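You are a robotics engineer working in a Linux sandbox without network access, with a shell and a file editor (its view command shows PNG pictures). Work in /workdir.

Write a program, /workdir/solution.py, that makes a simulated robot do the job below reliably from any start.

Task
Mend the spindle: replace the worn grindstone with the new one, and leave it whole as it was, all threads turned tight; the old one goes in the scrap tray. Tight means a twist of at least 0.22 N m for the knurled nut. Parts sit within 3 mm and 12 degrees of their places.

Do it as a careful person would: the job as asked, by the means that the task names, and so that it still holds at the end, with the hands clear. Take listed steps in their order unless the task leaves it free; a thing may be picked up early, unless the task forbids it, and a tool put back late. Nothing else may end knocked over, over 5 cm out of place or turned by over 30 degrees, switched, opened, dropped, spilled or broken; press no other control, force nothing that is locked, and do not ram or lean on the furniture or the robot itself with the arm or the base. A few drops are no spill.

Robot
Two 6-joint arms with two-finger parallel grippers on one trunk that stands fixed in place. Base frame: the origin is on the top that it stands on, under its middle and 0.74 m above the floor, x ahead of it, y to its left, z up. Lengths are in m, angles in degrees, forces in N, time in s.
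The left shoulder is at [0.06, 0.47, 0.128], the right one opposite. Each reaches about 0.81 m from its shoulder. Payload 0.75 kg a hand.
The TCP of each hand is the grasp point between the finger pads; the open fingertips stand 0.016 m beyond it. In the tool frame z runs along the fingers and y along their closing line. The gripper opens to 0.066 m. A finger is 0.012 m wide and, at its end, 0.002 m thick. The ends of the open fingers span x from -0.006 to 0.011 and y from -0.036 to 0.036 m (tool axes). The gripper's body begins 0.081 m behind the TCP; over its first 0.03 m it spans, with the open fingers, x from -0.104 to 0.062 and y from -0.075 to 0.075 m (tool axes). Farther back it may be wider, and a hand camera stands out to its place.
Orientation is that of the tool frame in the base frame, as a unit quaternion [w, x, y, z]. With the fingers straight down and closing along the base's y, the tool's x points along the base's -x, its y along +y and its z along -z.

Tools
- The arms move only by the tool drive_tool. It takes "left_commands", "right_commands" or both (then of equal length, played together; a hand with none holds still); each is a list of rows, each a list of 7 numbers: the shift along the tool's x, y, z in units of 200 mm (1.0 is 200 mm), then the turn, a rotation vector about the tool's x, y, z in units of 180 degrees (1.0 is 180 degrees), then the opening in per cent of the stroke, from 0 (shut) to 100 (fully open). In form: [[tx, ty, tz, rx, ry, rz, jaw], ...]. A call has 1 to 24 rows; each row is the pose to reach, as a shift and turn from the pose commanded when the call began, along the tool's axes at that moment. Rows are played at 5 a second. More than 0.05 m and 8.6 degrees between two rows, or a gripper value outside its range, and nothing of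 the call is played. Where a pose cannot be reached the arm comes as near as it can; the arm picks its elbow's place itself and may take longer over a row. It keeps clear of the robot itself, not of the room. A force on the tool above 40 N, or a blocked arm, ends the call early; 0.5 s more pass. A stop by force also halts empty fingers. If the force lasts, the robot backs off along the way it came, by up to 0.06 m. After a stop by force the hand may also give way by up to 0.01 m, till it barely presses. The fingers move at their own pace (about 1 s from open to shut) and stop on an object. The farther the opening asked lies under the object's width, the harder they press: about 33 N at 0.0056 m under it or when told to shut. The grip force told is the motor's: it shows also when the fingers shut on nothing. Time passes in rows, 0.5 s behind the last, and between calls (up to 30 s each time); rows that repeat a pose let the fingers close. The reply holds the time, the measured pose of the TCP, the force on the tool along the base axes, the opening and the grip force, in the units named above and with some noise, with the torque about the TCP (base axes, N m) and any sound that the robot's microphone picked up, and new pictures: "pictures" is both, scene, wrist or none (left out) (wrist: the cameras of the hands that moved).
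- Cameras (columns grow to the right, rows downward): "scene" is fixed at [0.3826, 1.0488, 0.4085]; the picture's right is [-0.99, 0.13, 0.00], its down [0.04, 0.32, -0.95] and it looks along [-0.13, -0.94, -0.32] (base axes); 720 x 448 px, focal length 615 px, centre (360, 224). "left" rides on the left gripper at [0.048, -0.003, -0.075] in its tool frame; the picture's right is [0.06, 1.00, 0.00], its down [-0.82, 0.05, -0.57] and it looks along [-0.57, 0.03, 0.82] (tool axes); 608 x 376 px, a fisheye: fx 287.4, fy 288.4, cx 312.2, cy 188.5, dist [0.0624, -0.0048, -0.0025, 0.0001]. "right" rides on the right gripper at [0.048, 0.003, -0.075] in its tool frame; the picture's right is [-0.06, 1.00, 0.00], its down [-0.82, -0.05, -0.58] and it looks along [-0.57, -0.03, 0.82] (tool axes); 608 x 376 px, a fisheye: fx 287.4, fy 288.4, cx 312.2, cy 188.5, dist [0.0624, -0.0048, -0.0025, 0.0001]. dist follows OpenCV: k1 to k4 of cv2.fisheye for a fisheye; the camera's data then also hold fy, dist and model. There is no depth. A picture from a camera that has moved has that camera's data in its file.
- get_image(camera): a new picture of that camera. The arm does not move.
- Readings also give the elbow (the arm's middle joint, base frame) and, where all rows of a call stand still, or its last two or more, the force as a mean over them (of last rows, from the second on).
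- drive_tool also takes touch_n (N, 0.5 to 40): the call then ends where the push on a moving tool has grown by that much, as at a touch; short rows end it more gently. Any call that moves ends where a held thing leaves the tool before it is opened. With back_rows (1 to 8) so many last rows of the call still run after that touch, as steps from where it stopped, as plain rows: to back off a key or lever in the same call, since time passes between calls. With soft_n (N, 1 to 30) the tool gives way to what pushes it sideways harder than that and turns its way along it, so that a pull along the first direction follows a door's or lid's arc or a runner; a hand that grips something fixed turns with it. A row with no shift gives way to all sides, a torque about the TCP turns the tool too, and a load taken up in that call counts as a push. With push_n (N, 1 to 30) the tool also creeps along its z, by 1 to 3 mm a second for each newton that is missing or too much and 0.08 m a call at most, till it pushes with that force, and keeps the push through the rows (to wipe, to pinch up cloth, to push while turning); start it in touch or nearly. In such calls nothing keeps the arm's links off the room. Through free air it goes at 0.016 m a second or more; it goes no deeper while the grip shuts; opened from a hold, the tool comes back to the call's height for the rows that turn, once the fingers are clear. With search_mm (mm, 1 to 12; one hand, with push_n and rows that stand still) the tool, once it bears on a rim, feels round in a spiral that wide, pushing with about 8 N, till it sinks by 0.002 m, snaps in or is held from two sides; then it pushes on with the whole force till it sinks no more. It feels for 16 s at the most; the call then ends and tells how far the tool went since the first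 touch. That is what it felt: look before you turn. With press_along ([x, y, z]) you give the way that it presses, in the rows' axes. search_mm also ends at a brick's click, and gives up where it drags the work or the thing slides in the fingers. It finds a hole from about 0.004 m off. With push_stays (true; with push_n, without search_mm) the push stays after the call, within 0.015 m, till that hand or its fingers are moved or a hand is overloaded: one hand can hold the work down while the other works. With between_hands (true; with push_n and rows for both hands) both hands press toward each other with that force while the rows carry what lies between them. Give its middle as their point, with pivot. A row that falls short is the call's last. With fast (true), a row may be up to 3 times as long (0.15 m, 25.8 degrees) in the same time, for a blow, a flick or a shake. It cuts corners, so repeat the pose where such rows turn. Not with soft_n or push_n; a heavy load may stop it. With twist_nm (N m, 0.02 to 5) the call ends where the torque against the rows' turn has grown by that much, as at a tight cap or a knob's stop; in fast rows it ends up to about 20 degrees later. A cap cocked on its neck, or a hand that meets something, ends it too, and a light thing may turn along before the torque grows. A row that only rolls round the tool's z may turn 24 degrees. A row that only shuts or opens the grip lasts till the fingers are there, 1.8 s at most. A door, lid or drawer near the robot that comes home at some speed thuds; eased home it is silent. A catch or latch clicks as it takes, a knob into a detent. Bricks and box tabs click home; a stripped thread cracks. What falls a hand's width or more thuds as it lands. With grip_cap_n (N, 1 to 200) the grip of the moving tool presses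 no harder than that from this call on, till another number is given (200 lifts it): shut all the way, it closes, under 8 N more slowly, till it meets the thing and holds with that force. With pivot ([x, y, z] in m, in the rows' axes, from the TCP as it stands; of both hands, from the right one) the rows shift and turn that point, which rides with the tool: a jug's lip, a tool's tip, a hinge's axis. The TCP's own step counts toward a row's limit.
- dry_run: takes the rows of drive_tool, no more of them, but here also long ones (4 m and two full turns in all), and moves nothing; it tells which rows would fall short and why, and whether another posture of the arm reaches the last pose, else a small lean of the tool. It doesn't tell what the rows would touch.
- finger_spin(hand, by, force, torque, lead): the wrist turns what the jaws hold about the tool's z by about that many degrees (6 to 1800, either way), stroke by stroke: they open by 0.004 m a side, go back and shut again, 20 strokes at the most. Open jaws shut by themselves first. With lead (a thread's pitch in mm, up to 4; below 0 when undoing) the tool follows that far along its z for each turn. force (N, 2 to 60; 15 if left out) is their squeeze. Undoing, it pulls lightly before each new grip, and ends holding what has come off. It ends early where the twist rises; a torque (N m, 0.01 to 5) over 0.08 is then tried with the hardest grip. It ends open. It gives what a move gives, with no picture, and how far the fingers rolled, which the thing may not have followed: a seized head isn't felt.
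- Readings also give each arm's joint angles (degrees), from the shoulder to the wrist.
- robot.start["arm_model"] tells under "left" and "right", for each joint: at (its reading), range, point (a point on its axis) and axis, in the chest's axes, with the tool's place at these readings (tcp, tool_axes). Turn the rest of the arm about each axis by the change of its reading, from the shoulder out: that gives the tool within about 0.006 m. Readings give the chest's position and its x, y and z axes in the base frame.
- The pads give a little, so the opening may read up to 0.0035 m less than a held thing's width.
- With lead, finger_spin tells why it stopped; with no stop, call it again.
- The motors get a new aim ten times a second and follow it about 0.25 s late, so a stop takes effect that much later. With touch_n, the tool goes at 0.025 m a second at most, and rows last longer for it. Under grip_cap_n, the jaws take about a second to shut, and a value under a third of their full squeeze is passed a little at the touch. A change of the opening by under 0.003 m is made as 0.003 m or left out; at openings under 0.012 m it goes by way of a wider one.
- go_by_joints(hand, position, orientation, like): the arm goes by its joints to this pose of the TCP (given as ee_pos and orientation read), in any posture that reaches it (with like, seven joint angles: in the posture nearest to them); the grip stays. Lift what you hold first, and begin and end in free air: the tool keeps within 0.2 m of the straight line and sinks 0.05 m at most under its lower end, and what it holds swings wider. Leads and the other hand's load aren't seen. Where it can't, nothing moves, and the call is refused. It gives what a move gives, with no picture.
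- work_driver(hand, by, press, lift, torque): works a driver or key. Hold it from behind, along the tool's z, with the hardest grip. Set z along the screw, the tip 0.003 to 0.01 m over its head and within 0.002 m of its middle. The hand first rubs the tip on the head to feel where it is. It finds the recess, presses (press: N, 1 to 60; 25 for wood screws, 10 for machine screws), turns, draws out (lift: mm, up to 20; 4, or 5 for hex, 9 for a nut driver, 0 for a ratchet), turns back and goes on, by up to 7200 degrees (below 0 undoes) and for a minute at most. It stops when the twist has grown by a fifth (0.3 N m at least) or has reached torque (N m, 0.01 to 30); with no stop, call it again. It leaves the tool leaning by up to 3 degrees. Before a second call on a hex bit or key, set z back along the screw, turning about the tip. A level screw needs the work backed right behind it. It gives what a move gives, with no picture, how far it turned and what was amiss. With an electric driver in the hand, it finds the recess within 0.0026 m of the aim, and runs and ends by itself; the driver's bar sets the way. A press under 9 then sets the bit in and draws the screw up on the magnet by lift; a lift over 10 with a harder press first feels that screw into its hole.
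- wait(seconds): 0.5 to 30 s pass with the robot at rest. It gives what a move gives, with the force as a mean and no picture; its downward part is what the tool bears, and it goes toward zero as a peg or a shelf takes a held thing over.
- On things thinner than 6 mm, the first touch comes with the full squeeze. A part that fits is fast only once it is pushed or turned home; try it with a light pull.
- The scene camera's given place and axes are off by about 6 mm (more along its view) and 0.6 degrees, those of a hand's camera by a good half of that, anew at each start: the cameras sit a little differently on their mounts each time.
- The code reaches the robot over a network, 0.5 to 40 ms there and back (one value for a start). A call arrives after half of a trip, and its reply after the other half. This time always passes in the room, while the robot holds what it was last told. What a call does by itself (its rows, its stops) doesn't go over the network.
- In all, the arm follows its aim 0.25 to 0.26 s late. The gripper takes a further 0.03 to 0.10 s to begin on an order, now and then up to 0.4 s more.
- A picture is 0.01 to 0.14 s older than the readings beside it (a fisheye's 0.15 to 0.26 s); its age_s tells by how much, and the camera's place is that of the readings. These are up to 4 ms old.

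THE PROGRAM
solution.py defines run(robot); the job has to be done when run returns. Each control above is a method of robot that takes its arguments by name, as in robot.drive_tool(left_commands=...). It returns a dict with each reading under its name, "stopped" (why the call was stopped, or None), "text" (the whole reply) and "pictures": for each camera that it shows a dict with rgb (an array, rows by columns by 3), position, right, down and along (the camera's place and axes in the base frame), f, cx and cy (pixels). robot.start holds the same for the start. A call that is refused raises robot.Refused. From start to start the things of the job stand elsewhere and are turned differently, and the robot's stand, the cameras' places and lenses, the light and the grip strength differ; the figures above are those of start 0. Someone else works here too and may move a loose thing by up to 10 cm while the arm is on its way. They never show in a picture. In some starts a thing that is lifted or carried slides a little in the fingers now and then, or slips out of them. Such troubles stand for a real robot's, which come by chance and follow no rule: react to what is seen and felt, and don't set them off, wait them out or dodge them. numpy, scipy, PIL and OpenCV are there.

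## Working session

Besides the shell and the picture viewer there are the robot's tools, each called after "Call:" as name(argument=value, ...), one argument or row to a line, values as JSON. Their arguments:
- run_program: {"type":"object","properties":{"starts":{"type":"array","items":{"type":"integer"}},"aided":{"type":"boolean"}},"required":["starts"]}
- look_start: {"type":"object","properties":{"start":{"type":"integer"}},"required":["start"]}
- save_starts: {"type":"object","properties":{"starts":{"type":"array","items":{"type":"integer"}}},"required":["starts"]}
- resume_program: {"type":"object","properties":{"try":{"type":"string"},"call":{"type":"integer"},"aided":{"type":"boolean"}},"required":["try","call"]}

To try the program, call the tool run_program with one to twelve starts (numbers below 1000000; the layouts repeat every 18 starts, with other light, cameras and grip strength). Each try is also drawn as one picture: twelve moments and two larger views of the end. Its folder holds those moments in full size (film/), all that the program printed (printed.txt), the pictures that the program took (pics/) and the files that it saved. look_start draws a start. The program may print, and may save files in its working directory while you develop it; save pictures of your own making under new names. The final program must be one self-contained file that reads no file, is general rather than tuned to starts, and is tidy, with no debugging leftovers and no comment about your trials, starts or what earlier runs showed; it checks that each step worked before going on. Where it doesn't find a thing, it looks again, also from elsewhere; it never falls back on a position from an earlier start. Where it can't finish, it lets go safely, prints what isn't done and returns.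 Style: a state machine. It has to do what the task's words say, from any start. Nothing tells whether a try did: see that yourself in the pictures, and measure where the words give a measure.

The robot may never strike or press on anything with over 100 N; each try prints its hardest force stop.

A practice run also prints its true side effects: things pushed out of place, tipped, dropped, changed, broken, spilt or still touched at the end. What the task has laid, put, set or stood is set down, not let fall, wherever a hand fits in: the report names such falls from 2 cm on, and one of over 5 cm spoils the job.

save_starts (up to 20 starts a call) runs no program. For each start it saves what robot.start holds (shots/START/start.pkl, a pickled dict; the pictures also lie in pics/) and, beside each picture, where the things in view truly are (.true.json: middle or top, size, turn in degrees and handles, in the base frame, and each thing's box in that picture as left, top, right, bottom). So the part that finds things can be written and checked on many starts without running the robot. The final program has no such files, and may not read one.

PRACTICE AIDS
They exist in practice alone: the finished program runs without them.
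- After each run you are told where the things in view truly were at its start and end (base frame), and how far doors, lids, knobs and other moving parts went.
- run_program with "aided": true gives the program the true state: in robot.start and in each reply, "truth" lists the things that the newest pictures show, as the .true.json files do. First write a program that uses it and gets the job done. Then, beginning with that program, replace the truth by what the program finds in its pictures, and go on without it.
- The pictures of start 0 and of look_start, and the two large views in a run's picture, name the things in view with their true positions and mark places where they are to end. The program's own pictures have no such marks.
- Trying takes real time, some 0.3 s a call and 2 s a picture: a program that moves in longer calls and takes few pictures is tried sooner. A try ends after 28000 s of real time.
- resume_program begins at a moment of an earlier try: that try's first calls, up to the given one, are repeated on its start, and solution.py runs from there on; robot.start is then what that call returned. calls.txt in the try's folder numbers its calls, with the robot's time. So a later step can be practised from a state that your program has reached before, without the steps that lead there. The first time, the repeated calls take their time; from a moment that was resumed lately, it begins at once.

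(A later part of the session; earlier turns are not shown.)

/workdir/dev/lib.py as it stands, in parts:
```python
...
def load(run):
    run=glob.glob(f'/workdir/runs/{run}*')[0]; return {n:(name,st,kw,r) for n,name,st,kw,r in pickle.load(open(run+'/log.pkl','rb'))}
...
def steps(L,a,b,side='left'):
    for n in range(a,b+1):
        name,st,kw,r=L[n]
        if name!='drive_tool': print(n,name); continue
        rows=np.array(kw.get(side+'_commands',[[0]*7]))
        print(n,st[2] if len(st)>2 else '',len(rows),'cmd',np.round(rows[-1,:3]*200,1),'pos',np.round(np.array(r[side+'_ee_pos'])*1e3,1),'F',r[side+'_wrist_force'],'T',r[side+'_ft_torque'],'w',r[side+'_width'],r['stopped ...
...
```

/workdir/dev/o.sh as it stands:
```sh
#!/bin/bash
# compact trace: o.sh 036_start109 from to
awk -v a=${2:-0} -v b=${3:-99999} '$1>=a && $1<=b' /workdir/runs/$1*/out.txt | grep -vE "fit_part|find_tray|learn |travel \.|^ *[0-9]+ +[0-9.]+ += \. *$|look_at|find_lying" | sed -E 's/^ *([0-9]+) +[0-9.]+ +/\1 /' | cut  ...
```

View /workdir/runs/058_start1014/film.png

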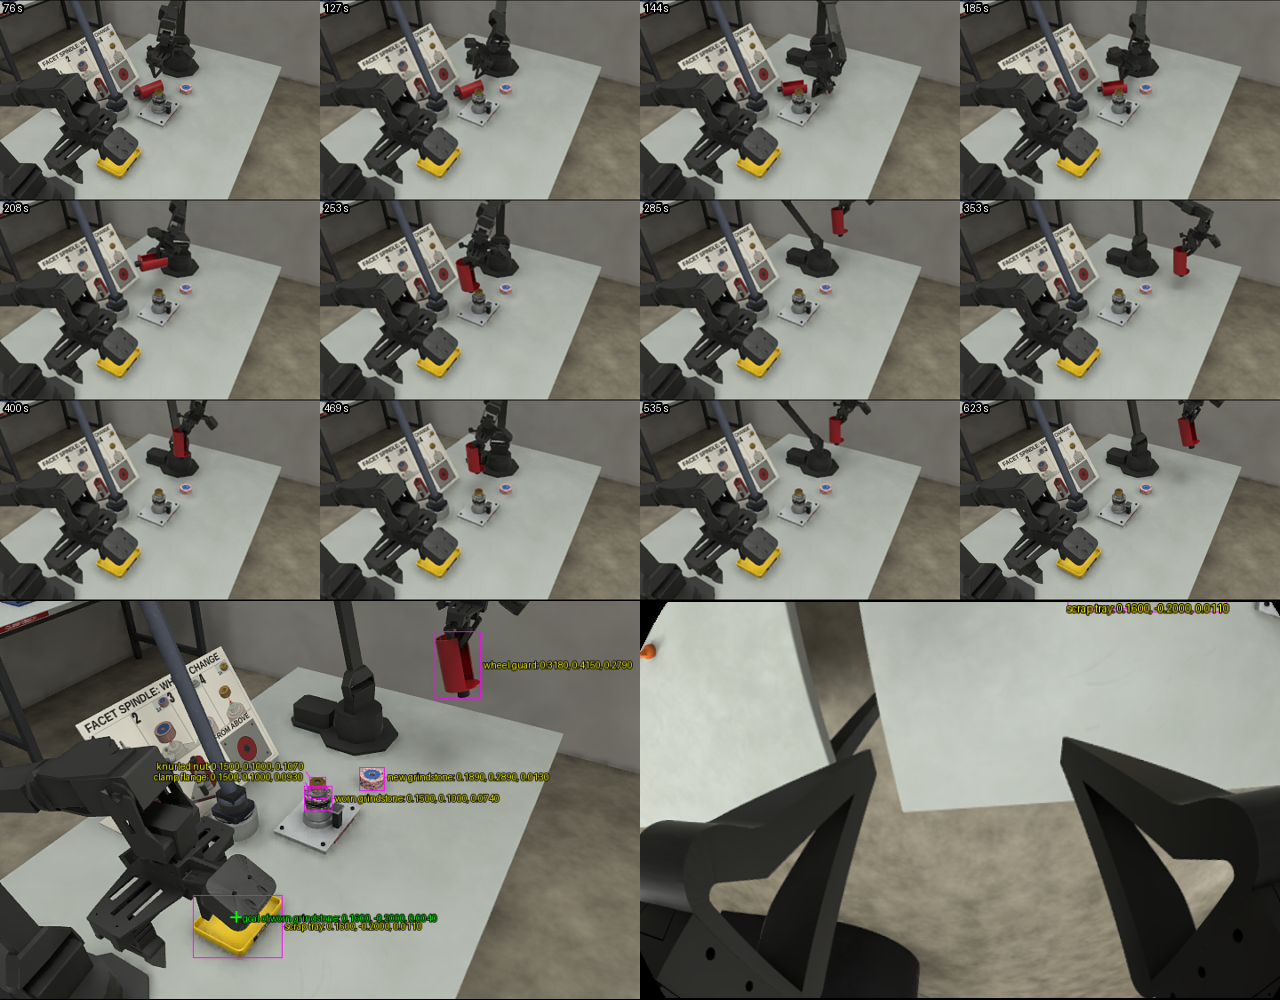

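```bash
cd /workdir && dev/o.sh 058_start1014 0 130 190 | grep -v "choose_grip"; cd dev; python3 - <<'E'
from lib import *
L=load('058_start1014')
ns=[n for n in L if 'rake' in L[n][1] and n<101]
steps(L,ns[0],ns[-1])
E
```

```text
29 guard_off 
29 seek guard
35 examine guard (37.7,168.8,30.3)
39 put guard (66.6,228.1,38.0)@-115 = None tilt 88 to -117 mid (36.3,167.8,39.8) true (47.0,169.0,37.0) tilt 90
39 = True 
39 take guard table
39 face_guard 
39 rake guard table
39 put guard (106.6,228.1,38.0)@-115 = None tilt 88 to -117 mid (76.3,167.8,39.8) true (47.0,169.0,37.0) tilt 90
39 put guard (66.6,228.1,38.0)@-115 = None tilt 88 to -117 mid (36.3,167.8,39.8) true (47.0,169.0,37.0) tilt 90
39 put guard (103.5,243.4,38.0)@-115 = None tilt 88 to -117 mid (73.2,183.1,39.8) true (47.0,169.0,37.0) tilt 90
39 put guard (66.6,228.1,38.0)@-115 = None tilt 88 to -117 mid (36.3,167.8,39.8) true (47.0,169.0,37.0) tilt 90
39 put guard (94.9,256.3,38.0)@-115 = None tilt 88 to -117 mid (64.6,196.0,39.8) true (47.0,169.0,37.0) tilt 90
39 put guard (66.6,228.1,38.0)@-115 = None tilt 88 to -117 mid (36.3,167.8,39.8) true (47.0,169.0,37.0) tilt 90
39 put guard (81.9,265.0,38.0)@-115 = None tilt 88 to -117 mid (51.6,204.7,39.8) true (47.0,169.0,37.0) tilt 90
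39 put guard (66.6,228.1,38.0)@-115 = None tilt 88 to -117 mid (36.3,167.8,39.8) true (47.0,169.0,37.0) tilt 90
39 put guard (66.6,268.1,38.0)@-115 = None tilt 88 to -117 mid (36.3,207.8,39.8) true (47.0,169.0,37.0) tilt 90
39 put guard (66.6,228.1,38.0)@-115 = None tilt 88 to -117 mid (36.3,167.8,39.8) true (47.0,169.0,37.0) tilt 90
39 put guard (51.3,265.0,38.0)@-115 = None tilt 88 to -117 mid (21.0,204.7,39.8) true (47.0,169.0,37.0) tilt 90
39 put guard (66.6,228.1,38.0)@-115 = None tilt 88 to -117 mid (36.3,167.8,39.8) true (47.0,169.0,37.0) tilt 90
39 put guard (38.3,256.3,38.0)@-115 = None tilt 88 to -117 mid (8.0,196.0,39.8) true (47.0,169.0,37.0) tilt 90
39 put guard (66.6,228.1,38.0)@-115 = None tilt 88 to -117 mid (36.3,167.8,39.8) true (47.0,169.0,37.0) tilt 90
39 put guard (29.6,243.4,38.0)@-115 = None tilt 88 to -117 mid (-0.7,183.1,39.8) true (47.0,169.0,37.0) tilt 90
39 put guard (66.6,228.1,38.0)@-115 = None tilt 88 to -117 mid (36.3,167.8,39.8) true (47.0,169.0,37.0) tilt 90
39 put guard (26.6,228.1,38.0)@-115 = None tilt 88 to -117 mid (-3.7,167.8,39.8) true (47.0,169.0,37.0) tilt 90
39 put guard (66.6,228.1,38.0)@-115 = None tilt 88 to -117 mid (36.3,167.8,39.8) true (47.0,169.0,37.0) tilt 90
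39 put guard (29.6,212.7,38.0)@-115 = None tilt 88 to -117 mid (-0.7,152.5,39.8) true (47.0,169.0,37.0) tilt 90
39 put guard (66.6,228.1,38.0)@-115 = None tilt 88 to -117 mid (36.3,167.8,39.8) true (47.0,169.0,37.0) tilt 90
39 put guard (38.3,199.8,38.0)@-115 = None tilt 88 to -117 mid (8.0,139.5,39.8) true (47.0,169.0,37.0) tilt 90
39 put guard (66.6,228.1,38.0)@-115 = None tilt 88 to -117 mid (36.3,167.8,39.8) true (47.0,169.0,37.0) tilt 90
39 put guard (51.3,191.1,38.0)@-115 = None tilt 88 to -117 mid (21.0,130.8,39.8) true (47.0,169.0,37.0) tilt 90
39 put guard (66.6,228.1,38.0)@-115 = None tilt 88 to -117 mid (36.3,167.8,39.8) true (47.0,169.0,37.0) tilt 90
39 put guard (66.6,188.1,38.0)@-115 = None tilt 88 to -117 mid (36.3,127.8,39.8) true (47.0,169.0,37.0) tilt 90
39 put guard (66.6,228.1,38.0)@-115 = None tilt 88 to -117 mid (36.3,167.8,39.8) true (47.0,169.0,37.0) tilt 90
39 put guard (81.9,191.1,38.0)@-115 = None tilt 88 to -117 mid (51.6,130.8,39.8) true (47.0,169.0,37.0) tilt 90
39 put guard (66.6,228.1,38.0)@-115 = None tilt 88 to -117 mid (36.3,167.8,39.8) true (47.0,169.0,37.0) tilt 90
39 put guard (94.9,199.8,38.0)@-115 = None tilt 88 to -117 mid (64.6,139.5,39.8) true (47.0,169.0,37.0) tilt 90
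39 put guard (66.6,228.1,38.0)@-115 = None tilt 88 to -117 mid (36.3,167.8,39.8) true (47.0,169.0,37.0) tilt 90
39 put guard (103.5,212.7,38.0)@-115 = None tilt 88 to -117 mid (73.2,152.5,39.8) true (47.0,169.0,37.0) tilt 90
39 put guard (66.6,228.1,38.0)@-115 = None tilt 88 to -117 mid (36.3,167.8,39.8) true (47.0,169.0,37.0) tilt 90
39 put guard (146.6,228.1,38.0)@-115 = None tilt 88 to -117 mid (116.3,167.8,39.8) true (47.0,169.0,37.0) tilt 90
39 put guard (66.6,228.1,38.0)@-115 = None tilt 88 to -117 mid (36.3,167.8,39.8) true (47.0,169.0,37.0) tilt 90
39 put guard (140.5,258.7,38.0)@-115 = None tilt 88 to -117 mid (110.2,198.4,39.8) true (47.0,169.0,37.0) tilt 90
39 put guard (66.6,228.1,38.0)@-115 = None tilt 88 to -117 mid (36.3,167.8,39.8) true (47.0,169.0,37.0) tilt 90
39 put guard (123.2,284.6,38.0)@-115 = None tilt 88 to -117 mid (92.9,224.3,39.8) true (47.0,169.0,37.0) tilt 90
39 put guard (66.6,228.1,38.0)@-115 = None tilt 88 to -117 mid (36.3,167.8,39.8) true (47.0,169.0,37.0) tilt 90
39 put guard (97.2,302.0,38.0)@-115 = None tilt 88 to -117 mid (66.9,241.7,39.8) true (47.0,169.0,37.0) tilt 90
39 put guard (66.6,228.1,38.0)@-115 = None tilt 88 to -117 mid (36.3,167.8,39.8) true (47.0,169.0,37.0) tilt 90
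39 put guard (66.6,308.1,38.0)@-115 = None tilt 88 to -117 mid (36.3,247.8,39.8) true (47.0,169.0,37.0) tilt 90
39 put guard (66.6,228.1,38.0)@-115 = None tilt 88 to -117 mid (36.3,167.8,39.8) true (47.0,169.0,37.0) tilt 90
39 put guard (36.0,302.0,38.0)@-115 = None tilt 88 to -117 mid (5.7,241.7,39.8) true (47.0,169.0,37.0) tilt 90
39 put guard (66.6,228.1,38.0)@-115 = None tilt 88 to -117 mid (36.3,167.8,39.8) true (47.0,169.0,37.0) tilt 90
39 put guard (10.0,284.6,38.0)@-115 = None tilt 88 to -117 mid (-20.3,224.3,39.8) true (47.0,169.0,37.0) tilt 90
39 put guard (66.6,228.1,38.0)@-115 = None tilt 88 to -117 mid (36.3,167.8,39.8) true (47.0,169.0,37.0) tilt 90
39 put guard (-7.3,258.7,38.0)@-115 = None tilt 88 to -117 mid (-37.6,198.4,39.8) true (47.0,169.0,37.0) tilt 90
39 put guard (66.6,228.1,38.0)@-115 = None tilt 88 to -117 mid (36.3,167.8,39.8) true (47.0,169.0,37.0) tilt 90
39 put guard (-13.4,228.1,38.0)@-115 = None tilt 88 to -117 mid (-43.7,167.8,39.8) true (47.0,169.0,37.0) tilt 90
39 put guard (66.6,228.1,38.0)@-115 = None tilt 88 to -117 mid (36.3,167.8,39.8) true (47.0,169.0,37.0) tilt 90
39 put guard (-7.3,197.4,38.0)@-115 = None tilt 88 to -117 mid (-37.6,137.2,39.8) true (47.0,169.0,37.0) tilt 90
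39 put guard (66.6,228.1,38.0)@-115 = None tilt 88 to -117 mid (36.3,167.8,39.8) true (47.0,169.0,37.0) tilt 90
39 put guard (10.0,171.5,38.0)@-115 = None tilt 88 to -117 mid (-20.3,111.2,39.8) true (47.0,169.0,37.0) tilt 90
39 put guard (66.6,228.1,38.0)@-115 = None tilt 88 to -117 mid (36.3,167.8,39.8) true (47.0,169.0,37.0) tilt 90
39 put guard (97.2,154.1,38.0)@-115 = None tilt 88 to -117 mid (66.9,93.9,39.8) true (47.0,169.0,37.0) tilt 90
39 put guard (66.6,228.1,38.0)@-115 = None tilt 88 to -117 mid (36.3,167.8,39.8) true (47.0,169.0,37.0) tilt 90
39 put guard (123.2,171.5,38.0)@-115 = None tilt 88 to -117 mid (92.9,111.2,39.8) true (47.0,169.0,37.0) tilt 90
39 put guard (66.6,228.1,38.0)@-115 = None tilt 88 to -117 mid (36.3,167.8,39.8) true (47.0,169.0,37.0) tilt 90
39 put guard (140.5,197.4,38.0)@-115 = None tilt 88 to -117 mid (110.2,137.2,39.8) true (47.0,169.0,37.0) tilt 90
39 put guard (66.6,228.1,38.0)@-115 = None tilt 88 to -117 mid (36.3,167.8,39.8) true (47.0,169.0,37.0) tilt 90
39 put guard (165.6,327.0,38.0)@-115 = None tilt 88 to -117 mid (135.3,266.8,39.8) true (47.0,169.0,37.0) tilt 90
39 put guard (66.6,228.1,38.0)@-115 = None tilt 88 to -117 mid (36.3,167.8,39.8) true (47.0,169.0,37.0) tilt 90
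39 put guard (120.2,357.4,38.0)@-115 = None tilt 88 to -117 mid (89.9,297.1,39.8) true (47.0,169.0,37.0) tilt 90
39 put guard (66.6,228.1,38.0)@-115 = None tilt 88 to -117 mid (36.3,167.8,39.8) true (47.0,169.0,37.0) tilt 90
39 put guard (66.6,368.1,38.0)@-115 = None tilt 88 to -117 mid (36.3,307.8,39.8) true (47.0,169.0,37.0) tilt 90
39 put guard (66.6,228.1,38.0)@-115 = None tilt 88 to -117 mid (36.3,167.8,39.8) true (47.0,169.0,37.0) tilt 90
39 put guard (13.0,357.4,38.0)@-115 = None tilt 88 to -117 mid (-17.3,297.1,39.8) true (47.0,169.0,37.0) tilt 90
39 put guard (66.6,228.1,38.0)@-115 = None tilt 88 to -117 mid (36.3,167.8,39.8) true (47.0,169.0,37.0) tilt 90
39 put guard (-32.4,327.0,38.0)@-115 = None tilt 88 to -117 mid (-62.7,266.8,39.8) true (47.0,169.0,37.0) tilt 90
39 put guard (66.6,228.1,38.0)@-115 = None tilt 88 to -117 mid (36.3,167.8,39.8) true (47.0,169.0,37.0) tilt 90
39 put guard (-62.8,281.6,38.0)@-115 = None tilt 88 to -117 mid (-93.1,221.3,39.8) true (47.0,169.0,37.0) tilt 90
39 put guard (66.6,228.1,38.0)@-115 = None tilt 88 to -117 mid (36.3,167.8,39.8) true (47.0,169.0,37.0) tilt 90
39 put guard (-73.4,228.1,38.0)@-115 = None tilt 88 to -117 mid (-103.7,167.8,39.8) true (47.0,169.0,37.0) tilt 90
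39 put guard (66.6,228.1,38.0)@-115 = None tilt 88 to -117 mid (36.3,167.8,39.8) true (47.0,169.0,37.0) tilt 90
39 put guard (-62.8,174.5,38.0)@-115 = None tilt 88 to -117 mid (-93.1,114.2,39.8) true (47.0,169.0,37.0) tilt 90
39 put guard (66.6,228.1,38.0)@-115 = None tilt 88 to -117 mid (36.3,167.8,39.8) true (47.0,169.0,37.0) tilt 90
39 put guard (-32.4,129.1,38.0)@-115 = None tilt 88 to -117 mid (-62.7,68.8,39.8) true (47.0,169.0,37.0) tilt 90
39 put guard (66.6,228.1,38.0)@-115 = None tilt 88 to -117 mid (36.3,167.8,39.8) true (47.0,169.0,37.0) tilt 90
39 put guard (165.6,129.1,38.0)@-115 = None tilt 88 to -117 mid (135.3,68.8,39.8) true (47.0,169.0,37.0) tilt 90
39 put guard (66.6,228.1,38.0)@-115 = None tilt 88 to -117 mid (36.3,167.8,39.8) true (47.0,169.0,37.0) tilt 90
39 put guard (195.9,174.5,38.0)@-115 = None tilt 88 to -117 mid (165.6,114.2,39.8) true (47.0,169.0,37.0) tilt 90
39 put guard (66.6,228.1,38.0)@-115 = None tilt 88 to -117 mid (36.3,167.8,39.8) true (47.0,169.0,37.0) tilt 90
39 choose_rake guard table = (left, (59.8,209.5,53.8) y-140/l-30, (129.3,-53.6,0.0)) 
41 track . guard = True (66.8,228.1,31.0) tilt 88 to -117 mid (36.7,167.7,33.8) true (47.0,169.0,37.0) tilt 90
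48 settle left (60.2,209.7,95.1) y-140/l-31 = None miss (-0.7,0.4,0.6) 0.4deg
54 lower left (60.2,209.7,3.3) y-140/l-31 = True miss (0.1,-1.0,75.1) F [-1.3, 1.1, 5.8]
56 put guard (196.2,174.5,31.0)@-116 = None tilt 88 to -117 mid (166.1,114.2,33.8) true (56.0,192.0,37.0) tilt 90
57 seek guard
57 put guard (143.6,101.2,12.0)@-116 = None tilt 0 to 0 mid (143.6,101.2,79.5) true (56.0,192.0,37.0) tilt 90
61 spot . guard (143.6,101.2,12.0) 0.02 = False (143.6,101.2,12.0) err(87.6,-90.8,22.0) tilt 90 yaw 133.0
61 track . guard = False (143.6,101.2,12.0) err(87.6,-90.8,22.0) tilt 90 yaw 133.0
63 examine guard (52.2,196.9,37.7)
67 put guard (99.1,239.8,38.1) y-148/l-90 = None tilt 90 to -137 mid (50.0,193.5,38.0) true (56.0,192.0,37.0) tilt 90
67 = True 
67 face_guard 
67 rake guard table
67 put guard (139.1,239.8,38.1) y-148/l-90 = None tilt 90 to -137 mid (90.0,193.5,38.0) true (56.0,192.0,37.0) tilt 90
67 put guard (99.1,239.8,38.1) y-148/l-90 = None tilt 90 to -137 mid (50.0,193.5,38.0) true (56.0,192.0,37.0) tilt 90
67 put guard (136.1,255.1,38.1) y-148/l-90 = None tilt 90 to -137 mid (87.0,208.8,38.0) true (56.0,192.0,37.0) tilt 90
67 put guard (99.1,239.8,38.1) y-148/l-90 = None tilt 90 to -137 mid (50.0,193.5,38.0) true (56.0,192.0,37.0) tilt 90
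67 put guard (127.4,268.1,38.1) y-148/l-90 = None tilt 90 to -137 mid (78.3,221.8,38.0) true (56.0,192.0,37.0) tilt 90
67 put guard (99.1,239.8,38.1) y-148/l-90 = None tilt 90 to -137 mid (50.0,193.5,38.0) true (56.0,192.0,37.0) tilt 90
67 put guard (114.4,276.8,38.1) y-148/l-90 = None tilt 90 to -137 mid (65.3,230.5,38.0) true (56.0,192.0,37.0) tilt 90
67 put guard (99.1,239.8,38.1) y-148/l-90 = None tilt 90 to -137 mid (50.0,193.5,38.0) true (56.0,192.0,37.0) tilt 90
67 put guard (99.1,279.8,38.1) y-148/l-90 = None tilt 90 to -137 mid (50.0,233.5,38.0) true (56.0,192.0,37.0) tilt 90
67 put guard (99.1,239.8,38.1) y-148/l-90 = None tilt 90 to -137 mid (50.0,193.5,38.0) true (56.0,192.0,37.0) tilt 90
67 put guard (83.8,276.8,38.1) y-148/l-90 = None tilt 90 to -137 mid (34.7,230.5,38.0) true (56.0,192.0,37.0) tilt 90
67 put guard (99.1,239.8,38.1) y-148/l-90 = None tilt 90 to -137 mid (50.0,193.5,38.0) true (56.0,192.0,37.0) tilt 90
67 put guard (70.9,268.1,38.1) y-148/l-90 = None tilt 90 to -137 mid (21.7,221.8,38.0) true (56.0,192.0,37.0) tilt 90
67 put guard (99.1,239.8,38.1) y-148/l-90 = None tilt 90 to -137 mid (50.0,193.5,38.0) true (56.0,192.0,37.0) tilt 90
67 put guard (62.2,255.1,38.1) y-148/l-90 = None tilt 90 to -137 mid (13.0,208.8,38.0) true (56.0,192.0,37.0) tilt 90
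67 put guard (99.1,239.8,38.1) y-148/l-90 = None tilt 90 to -137 mid (50.0,193.5,38.0) true (56.0,192.0,37.0) tilt 90
67 put guard (59.1,239.8,38.1) y-148/l-90 = None tilt 90 to -137 mid (10.0,193.5,38.0) true (56.0,192.0,37.0) tilt 90
67 put guard (99.1,239.8,38.1) y-148/l-90 = None tilt 90 to -137 mid (50.0,193.5,38.0) true (56.0,192.0,37.0) tilt 90
67 put guard (62.2,224.5,38.1) y-148/l-90 = None tilt 90 to -137 mid (13.0,178.2,38.0) true (56.0,192.0,37.0) tilt 90
67 put guard (99.1,239.8,38.1) y-148/l-90 = None tilt 90 to -137 mid (50.0,193.5,38.0) true (56.0,192.0,37.0) tilt 90
67 put guard (70.9,211.5,38.1) y-148/l-90 = None tilt 90 to -137 mid (21.7,165.3,38.0) true (56.0,192.0,37.0) tilt 90
67 put guard (99.1,239.8,38.1) y-148/l-90 = None tilt 90 to -137 mid (50.0,193.5,38.0) true (56.0,192.0,37.0) tilt 90
67 put guard (83.8,202.9,38.1) y-148/l-90 = None tilt 90 to -137 mid (34.7,156.6,38.0) true (56.0,192.0,37.0) tilt 90
67 put guard (99.1,239.8,38.1) y-148/l-90 = None tilt 90 to -137 mid (50.0,193.5,38.0) true (56.0,192.0,37.0) tilt 90
67 put guard (99.1,199.8,38.1) y-148/l-90 = None tilt 90 to -137 mid (50.0,153.5,38.0) true (56.0,192.0,37.0) tilt 90
67 put guard (99.1,239.8,38.1) y-148/l-90 = None tilt 90 to -137 mid (50.0,193.5,38.0) true (56.0,192.0,37.0) tilt 90
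67 put guard (114.4,202.9,38.1) y-148/l-90 = None tilt 90 to -137 mid (65.3,156.6,38.0) true (56.0,192.0,37.0) tilt 90
67 put guard (99.1,239.8,38.1) y-148/l-90 = None tilt 90 to -137 mid (50.0,193.5,38.0) true (56.0,192.0,37.0) tilt 90
67 put guard (127.4,211.5,38.1) y-148/l-90 = None tilt 90 to -137 mid (78.3,165.3,38.0) true (56.0,192.0,37.0) tilt 90
67 put guard (99.1,239.8,38.1) y-148/l-90 = None tilt 90 to -137 mid (50.0,193.5,38.0) true (56.0,192.0,37.0) tilt 90
67 put guard (136.1,224.5,38.1) y-148/l-90 = None tilt 90 to -137 mid (87.0,178.2,38.0) true (56.0,192.0,37.0) tilt 90
67 put guard (99.1,239.8,38.1) y-148/l-90 = None tilt 90 to -137 mid (50.0,193.5,38.0) true (56.0,192.0,37.0) tilt 90
67 put guard (179.1,239.8,38.1) y-148/l-90 = None tilt 90 to -137 mid (130.0,193.5,38.0) true (56.0,192.0,37.0) tilt 90
67 put guard (99.1,239.8,38.1) y-148/l-90 = None tilt 90 to -137 mid (50.0,193.5,38.0) true (56.0,192.0,37.0) tilt 90
67 put guard (173.0,270.4,38.1) y-148/l-90 = None tilt 90 to -137 mid (123.9,224.2,38.0) true (56.0,192.0,37.0) tilt 90
67 put guard (99.1,239.8,38.1) y-148/l-90 = None tilt 90 to -137 mid (50.0,193.5,38.0) true (56.0,192.0,37.0) tilt 90
67 put guard (155.7,296.4,38.1) y-148/l-90 = None tilt 90 to -137 mid (106.6,250.1,38.0) true (56.0,192.0,37.0) tilt 90
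67 put guard (99.1,239.8,38.1) y-148/l-90 = None tilt 90 to -137 mid (50.0,193.5,38.0) true (56.0,192.0,37.0) tilt 90
67 put guard (129.8,313.7,38.1) y-148/l-90 = None tilt 90 to -137 mid (80.6,267.4,38.0) true (56.0,192.0,37.0) tilt 90
67 put guard (99.1,239.8,38.1) y-148/l-90 = None tilt 90 to -137 mid (50.0,193.5,38.0) true (56.0,192.0,37.0) tilt 90
67 put guard (99.1,319.8,38.1) y-148/l-90 = None tilt 90 to -137 mid (50.0,273.5,38.0) true (56.0,192.0,37.0) tilt 90
67 put guard (99.1,239.8,38.1) y-148/l-90 = None tilt 90 to -137 mid (50.0,193.5,38.0) true (56.0,192.0,37.0) tilt 90
67 put guard (68.5,313.7,38.1) y-148/l-90 = None tilt 90 to -137 mid (19.4,267.4,38.0) true (56.0,192.0,37.0) tilt 90
67 put guard (99.1,239.8,38.1) y-148/l-90 = None tilt 90 to -137 mid (50.0,193.5,38.0) true (56.0,192.0,37.0) tilt 90
67 put guard (42.6,296.4,38.1) y-148/l-90 = None tilt 90 to -137 mid (-6.6,250.1,38.0) true (56.0,192.0,37.0) tilt 90
67 put guard (99.1,239.8,38.1) y-148/l-90 = None tilt 90 to -137 mid (50.0,193.5,38.0) true (56.0,192.0,37.0) tilt 90
67 put guard (25.2,270.4,38.1) y-148/l-90 = None tilt 90 to -137 mid (-23.9,224.2,38.0) true (56.0,192.0,37.0) tilt 90
67 put guard (99.1,239.8,38.1) y-148/l-90 = None tilt 90 to -137 mid (50.0,193.5,38.0) true (56.0,192.0,37.0) tilt 90
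67 put guard (19.1,239.8,38.1) y-148/l-90 = None tilt 90 to -137 mid (-30.0,193.5,38.0) true (56.0,192.0,37.0) tilt 90
67 put guard (99.1,239.8,38.1) y-148/l-90 = None tilt 90 to -137 mid (50.0,193.5,38.0) true (56.0,192.0,37.0) tilt 90
67 put guard (25.2,209.2,38.1) y-148/l-90 = None tilt 90 to -137 mid (-23.9,162.9,38.0) true (56.0,192.0,37.0) tilt 90
67 put guard (99.1,239.8,38.1) y-148/l-90 = None tilt 90 to -137 mid (50.0,193.5,38.0) true (56.0,192.0,37.0) tilt 90
67 put guard (42.6,183.3,38.1) y-148/l-90 = None tilt 90 to -137 mid (-6.6,137.0,38.0) true (56.0,192.0,37.0) tilt 90
67 put guard (99.1,239.8,38.1) y-148/l-90 = None tilt 90 to -137 mid (50.0,193.5,38.0) true (56.0,192.0,37.0) tilt 90
67 put guard (68.5,165.9,38.1) y-148/l-90 = None tilt 90 to -137 mid (19.4,119.6,38.0) true (56.0,192.0,37.0) tilt 90
67 put guard (99.1,239.8,38.1) y-148/l-90 = None tilt 90 to -137 mid (50.0,193.5,38.0) true (56.0,192.0,37.0) tilt 90
67 put guard (99.1,159.8,38.1) y-148/l-90 = None tilt 90 to -137 mid (50.0,113.5,38.0) true (56.0,192.0,37.0) tilt 90
67 put guard (99.1,239.8,38.1) y-148/l-90 = None tilt 90 to -137 mid (50.0,193.5,38.0) true (56.0,192.0,37.0) tilt 90
67 put guard (129.8,165.9,38.1) y-148/l-90 = None tilt 90 to -137 mid (80.6,119.6,38.0) true (56.0,192.0,37.0) tilt 90
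67 put guard (99.1,239.8,38.1) y-148/l-90 = None tilt 90 to -137 mid (50.0,193.5,38.0) true (56.0,192.0,37.0) tilt 90
67 put guard (155.7,183.3,38.1) y-148/l-90 = None tilt 90 to -137 mid (106.6,137.0,38.0) true (56.0,192.0,37.0) tilt 90
67 put guard (99.1,239.8,38.1) y-148/l-90 = None tilt 90 to -137 mid (50.0,193.5,38.0) true (56.0,192.0,37.0) tilt 90
67 put guard (173.0,209.2,38.1) y-148/l-90 = None tilt 90 to -137 mid (123.9,162.9,38.0) true (56.0,192.0,37.0) tilt 90
67 put guard (99.1,239.8,38.1) y-148/l-90 = None tilt 90 to -137 mid (50.0,193.5,38.0) true (56.0,192.0,37.0) tilt 90
67 put guard (239.1,239.8,38.1) y-148/l-90 = None tilt 90 to -137 mid (190.0,193.5,38.0) true (56.0,192.0,37.0) tilt 90
67 put guard (99.1,239.8,38.1) y-148/l-90 = None tilt 90 to -137 mid (50.0,193.5,38.0) true (56.0,192.0,37.0) tilt 90
67 put guard (152.7,369.2,38.1) y-148/l-90 = None tilt 90 to -137 mid (103.6,322.9,38.0) true (56.0,192.0,37.0) tilt 90
67 put guard (99.1,239.8,38.1) y-148/l-90 = None tilt 90 to -137 mid (50.0,193.5,38.0) true (56.0,192.0,37.0) tilt 90
67 put guard (45.6,369.2,38.1) y-148/l-90 = None tilt 90 to -137 mid (-3.6,322.9,38.0) true (56.0,192.0,37.0) tilt 90
67 put guard (99.1,239.8,38.1) y-148/l-90 = None tilt 90 to -137 mid (50.0,193.5,38.0) true (56.0,192.0,37.0) tilt 90
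67 put guard (0.1,338.8,38.1) y-148/l-90 = None tilt 90 to -137 mid (-49.0,292.5,38.0) true (56.0,192.0,37.0) tilt 90
67 put guard (99.1,239.8,38.1) y-148/l-90 = None tilt 90 to -137 mid (50.0,193.5,38.0) true (56.0,192.0,37.0) tilt 90
67 put guard (-30.2,293.4,38.1) y-148/l-90 = None tilt 90 to -137 mid (-79.3,247.1,38.0) true (56.0,192.0,37.0) tilt 90
67 put guard (99.1,239.8,38.1) y-148/l-90 = None tilt 90 to -137 mid (50.0,193.5,38.0) true (56.0,192.0,37.0) tilt 90
67 put guard (-40.9,239.8,38.1) y-148/l-90 = None tilt 90 to -137 mid (-90.0,193.5,38.0) true (56.0,192.0,37.0) tilt 90
67 put guard (99.1,239.8,38.1) y-148/l-90 = None tilt 90 to -137 mid (50.0,193.5,38.0) true (56.0,192.0,37.0) tilt 90
67 put guard (-30.2,186.2,38.1) y-148/l-90 = None tilt 90 to -137 mid (-79.3,140.0,38.0) true (56.0,192.0,37.0) tilt 90
67 put guard (99.1,239.8,38.1) y-148/l-90 = None tilt 90 to -137 mid (50.0,193.5,38.0) true (56.0,192.0,37.0) tilt 90
67 put guard (0.1,140.8,38.1) y-148/l-90 = None tilt 90 to -137 mid (-49.0,94.5,38.0) true (56.0,192.0,37.0) tilt 90
67 put guard (99.1,239.8,38.1) y-148/l-90 = None tilt 90 to -137 mid (50.0,193.5,38.0) true (56.0,192.0,37.0) tilt 90
67 put guard (198.1,140.8,38.1) y-148/l-90 = None tilt 90 to -137 mid (149.0,94.5,38.0) true (56.0,192.0,37.0) tilt 90
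67 put guard (99.1,239.8,38.1) y-148/l-90 = None tilt 90 to -137 mid (50.0,193.5,38.0) true (56.0,192.0,37.0) tilt 90
67 choose_rake guard table = (left, (83.2,226.6,53.6) y-120/l-25, (99.0,-99.0,0.0)) 
69 track . guard = True (98.0,240.3,36.1) tilt 90 to -137 mid (48.5,194.4,36.4) true (56.0,192.0,37.0) tilt 90
76 settle left (82.0,227.2,99.7) y-120/l-25 = None miss (-0.3,-0.7,0.7) 0.3deg
98 lower left (82.0,227.2,5.4) y-120/l-25 = True miss (0.3,-1.8,16.7) F [1.8, -2.3, 6.5]
99 ** stopped: stopped in row 4 (left hand): the force on the tool passed its limit at 47 N (the readings are from after the stop); the commanded pose is now the measured one heard: None
99 Trouble while trying to take off the guard: the left arm did not get there: stopped in row 4 (left hand): the force on the tool passed its limit at 47 N (the readings are from after the s
99 recover 
100 guard_off 
100 seek guard
121 Trouble while trying to take off the guard: the left arm did not get there: out of reach
121 recover 
121 guard_off 
121 seek guard
40 travel 20 cmd [ 31.4  46.1 113.2] pos [ 69.5 203.4 118. ] F [0.1, -0.4, 3.3] T [0.16, 0.06, -0.12] w 0.066 
41 get_image
42 rake 2 cmd [-0. -0. -0.] pos [ 69.9 204.  116. ] F [-0.6, 0.1, 0.6] T [0.02, 0.08, 0.04] w 0.0 
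43 steer 2 cmd [ 3.  -2.7 10.7] pos [ 67.2 202.3 106.9] F [0.8, -0.5, 3.1] T [0.13, 0.01, -0.09] w 0.0 
44 steer 1 cmd [ 6.2 -0.9  6.2] pos [ 67.4 204.   97.8] F [0.2, -1.4, 3.1] T [0.11, 0.06, -0.14] w 0.0 
45 steer 1 cmd [ 2.8 -0.6  4.4] pos [ 67.9 203.3  92.4] F [0.1, -1.1, 3.6] T [0.1, 0.06, -0.1] w 0.0 
46 steer 2 cmd [ -8.5   2.3 -11.7] pos [ 66.9 204.1 100. ] F [-0.4, -1.0, -3.4] T [-0.14, -0.08, 0.09] w 0.0 
47 steer 2 cmd [ 6.7 -2.7  7. ] pos [ 68.1 204.4  98.2] F [-0.1, -1.1, 2.1] T [0.11, 0.07, -0.12] w 0.0 
48 steer 1 cmd [ 1.4 -1.5  5.5] pos [ 66.8 204.8  92.9] F [1.0, -0.3, 2.6] T [0.11, 0.05, -0.11] w 0.0 
49 steer 1 cmd [3.2 1.  3. ] pos [ 67.  204.6  88.4] F [0.1, -0.2, 3.1] T [0.12, 0.05, -0.11] w 0.0 
50 steer 1 cmd [ 2.2 -0.1  3.4] pos [ 67.3 204.5  84.3] F [0.3, -0.4, 3.3] T [0.14, 0.04, -0.11] w 0.0 
51 steer 1 cmd [ 2.1 -0.3  3.5] pos [ 67.3 204.8  80.7] F [-0.4, -1.6, 3.0] T [0.15, 0.02, -0.1] w 0.0 
52 steer 1 cmd [ 2.  -0.2  3.5] pos [ 68.2 204.2  77.3] F [0.9, 2.2, 7.6] T [0.14, 0.02, -0.12] w 0.0 
53 steer 1 cmd [ 0.7 -1.9  4.1] pos [ 67.5 203.8  75.4] F [1.4, 2.5, 9.2] T [0.16, -0.03, -0.12] w 0.0 
54 rake 1 cmd [-0.4  1.  -2.2] pos [ 67.4 203.8  75.2] F [-1.3, 1.1, 5.8] T [-0.05, -0.21, 0.05] w 0.0 
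55 rake 24 cmd [ 64.1 112.9 -20.9] pos [186.4 157.7  63.9] F [-3.5, 2.7, -0.2] T [-0.1, -0.13, 0.13] w 0.0 
56 rake 3 cmd [ 5.7  9.8 -2.2] pos [197.5 151.6  64.7] F [-3.3, 3.1, -1.0] T [-0.07, -0.12, 0.14] w 0.0 
57 move 4 cmd [-20.5   3.2 -38.4] pos [196.5 153.9 101.4] F [-0.1, -0.4, -4.5] T [-0.12, -0.06, 0.08] w 0.0 
58 look_at 2 cmd [0. 0. 0.] pos [197.4 153.8 103.8] F [1.3, -1.0, -2.4] T [0.1, 0.03, -0.06] w 0.066 
59 travel 4 cmd [-28.8   3.9 -53.2] pos [198.6 151.5 160.6] F [0.4, 1.0, -4.4] T [-0.12, -0.09, 0.08] w 0.066 
60 travel 7 cmd [-108.5   30.9 -123.8] pos [186.4 114.  329.9] F [-1.5, 6.5, -5.4] T [-0.17, 0.02, -0.05] w 0.066 
61 get_image
62 travel 5 cmd [ 35.9 -25.2  90.7] pos [209.3 149.3 235.8] F [2.5, -6.6, 2.9] T [0.14, 0.03, -0.06] w 0.066 
63 get_image
64 travel 7 cmd [  23.3 -155.7  -37.7] pos [108.4 269.4 271. ] F [1.0, -2.4, 2.5] T [-0.06, -0.08, 0.04] w 0.066 
65 get_image
66 travel 5 cmd [ 35.  -48.3  14.8] pos [ 86.8 323.9 248.3] F [1.3, -1.3, 3.6] T [0.18, -0.02, -0.03] w 0.066 
67 get_image
68 travel 7 cmd [-46.9  12.2 161.6] pos [ 86.  218.4 113.2] F [0.1, 0.1, 3.5] T [0.13, 0.04, -0.09] w 0.066 
69 get_image
70 rake 2 cmd [ 0. -0. -0.] pos [ 85.1 218.5 111.9] F [0.6, -2.2, 0.8] T [0.09, 0.04, 0.0] w 0.0 
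71 steer 1 cmd [ 3.3  3.2 -2.6] pos [ 90.1 220.2 112.3] F [1.5, -3.8, 0.4] T [0.14, 0.04, -0.04] w 0.0 
72 steer 1 cmd [ 4.3 -1.5  8.7] pos [ 88.9 220.6 105.8] F [0.2, -0.4, 1.3] T [0.15, 0.0, -0.08] w 0.0 
73 steer 1 cmd [ 2.7 -0.1  5. ] pos [ 89.  221.6 100.6] F [1.1, -0.2, 2.3] T [0.13, 0.02, -0.05] w 0.0 
74 steer 2 cmd [ -7.5   4.1 -11.8] pos [ 89.3 221.7 105.9] F [0.8, 0.0, -4.2] T [-0.15, -0.03, 0.08] w 0.0 
75 steer 1 cmd [ 4.4 -2.5  7.2] pos [ 88.8 220.7 105.1] F [0.4, -1.2, 2.0] T [0.19, 0.02, -0.11] w 0.0 
76 steer 1 cmd [2.5 0.1 4.6] pos [ 89.1 220.1 100.3] F [0.5, -0.5, 4.1] T [0.19, 0.02, -0.09] w 0.0 
77 steer 1 cmd [ 2.2 -0.4  3.4] pos [ 89.1 220.9  96.2] F [1.3, -1.4, 2.4] T [0.15, 0.12, -0.06] w 0.0 
78 steer 1 cmd [ 1.  -1.1  3.9] pos [ 89.4 221.5  92.2] F [1.6, 0.2, 2.7] T [0.11, 0.04, -0.12] w 0.0 
79 steer 1 cmd [2.1 0.9 3.6] pos [ 89.1 220.6  88.1] F [0.0, -1.0, 3.5] T [0.12, -0.01, -0.11] w 0.0 
80 steer 1 cmd [ 1.9 -0.3  3.6] pos [ 89.8 220.8  84.1] F [-0.3, -0.4, 2.4] T [0.12, 0.04, -0.09] w 0.0 
81 steer 1 cmd [ 0.7 -1.7  3.9] pos [ 90.2 220.7  79. ] F [-0.3, -0.4, 3.7] T [0.15, 0.04, -0.12] w 0.0 
82 steer 1 cmd [ 1.3 -1.1  3.7] pos [ 88.5 220.5  75.8] F [0.7, 0.2, 3.2] T [0.15, 0.09, -0.08] w 0.0 
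83 steer 1 cmd [ 2.2 -0.1  3.4] pos [ 88.1 220.7  71.7] F [1.0, 0.0, 3.0] T [0.17, 0.05, -0.08] w 0.0 
84 steer 1 cmd [3.  1.1 3.2] pos [ 90.8 221.4  67.2] F [0.4, -0.8, 2.7] T [0.14, 0.04, -0.09] w 0.0 
85 steer 1 cmd [-0.1 -2.4  4.3] pos [ 89.  221.2  64.2] F [1.2, -0.6, 3.2] T [0.1, 0.05, -0.12] w 0.0 
86 steer 1 cmd [2.4 0.7 3.5] pos [ 88.5 221.7  60.1] F [-0.6, -0.7, 2.9] T [0.13, 0.03, -0.11] w 0.0 
87 steer 1 cmd [1.6 0.2 3.8] pos [ 89.  220.2  55.8] F [0.2, -0.8, 2.6] T [0.03, -0.02, -0.03] w 0.0 
88 steer 1 cmd [ 1.4 -1.8  3.6] pos [ 88.9 221.1  52.3] F [0.9, 0.4, 3.1] T [0.15, 0.08, -0.07] w 0.0 
89 steer 1 cmd [ 1.7 -0.5  3.5] pos [ 87.6 221.   49. ] F [0.4, -1.3, 3.2] T [0.08, 0.16, -0.05] w 0.0 
90 steer 1 cmd [3.2 1.2 3.2] pos [ 89.6 222.3  45. ] F [0.0, -0.1, 3.3] T [0.13, 0.13, -0.1] w 0.0 
91 steer 1 cmd [ 0.  -1.5  4.3] pos [ 87.9 220.9  40.7] F [1.0, -0.9, 3.3] T [0.14, 0.08, -0.06] w 0.0 
92 steer 1 cmd [3.1 0.9 3.1] pos [ 89.  221.8  35.9] F [0.4, -0.7, 1.7] T [0.13, 0.05, -0.13] w 0.0 
93 steer 1 cmd [ 1.4 -0.5  3.8] pos [ 89.2 221.3  33. ] F [0.2, -0.1, 3.5] T [0.12, 0.03, -0.06] w 0.0 
94 steer 1 cmd [ 1.7 -0.9  3.6] pos [ 88.3 222.3  28.9] F [1.7, 0.0, 3.3] T [0.06, 0.19, -0.07] w 0.0 
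95 steer 1 cmd [1.5 0.  3.8] pos [ 88.5 222.6  23.7] F [0.9, 0.4, 2.8] T [0.06, 0.03, -0.07] w 0.0 
96 steer 1 cmd [ 1.3 -0.1  3.9] pos [ 88.7 221.3  20.6] F [0.7, 0.3, 5.6] T [0.14, 0.09, -0.12] w 0.0 
97 steer 1 cmd [ 2.1 -0.8  3.5] pos [ 88.6 220.3  20.4] F [1.5, 8.2, 25.9] T [0.38, 0.12, -0.14] w 0.0 
98 rake 1 cmd [-2.   0.8 -3.3] pos [ 88.6 220.2  20.6] F [1.8, -2.3, 6.5] T [0.08, 0.17, -0.02] w 0.0 
99 rake 24 cmd [-19.4 127.6  23.6] pos [ 89.2 216.8  21.4] F [-0.6, -0.7, 0.5] T [-0.09, -0.11, 0.07] w 0.0 stopped in row 4 (left hand): the force on the tool passed its limit at 47 N (the readings are from after the stop); the commanded pose is now the measured one
```

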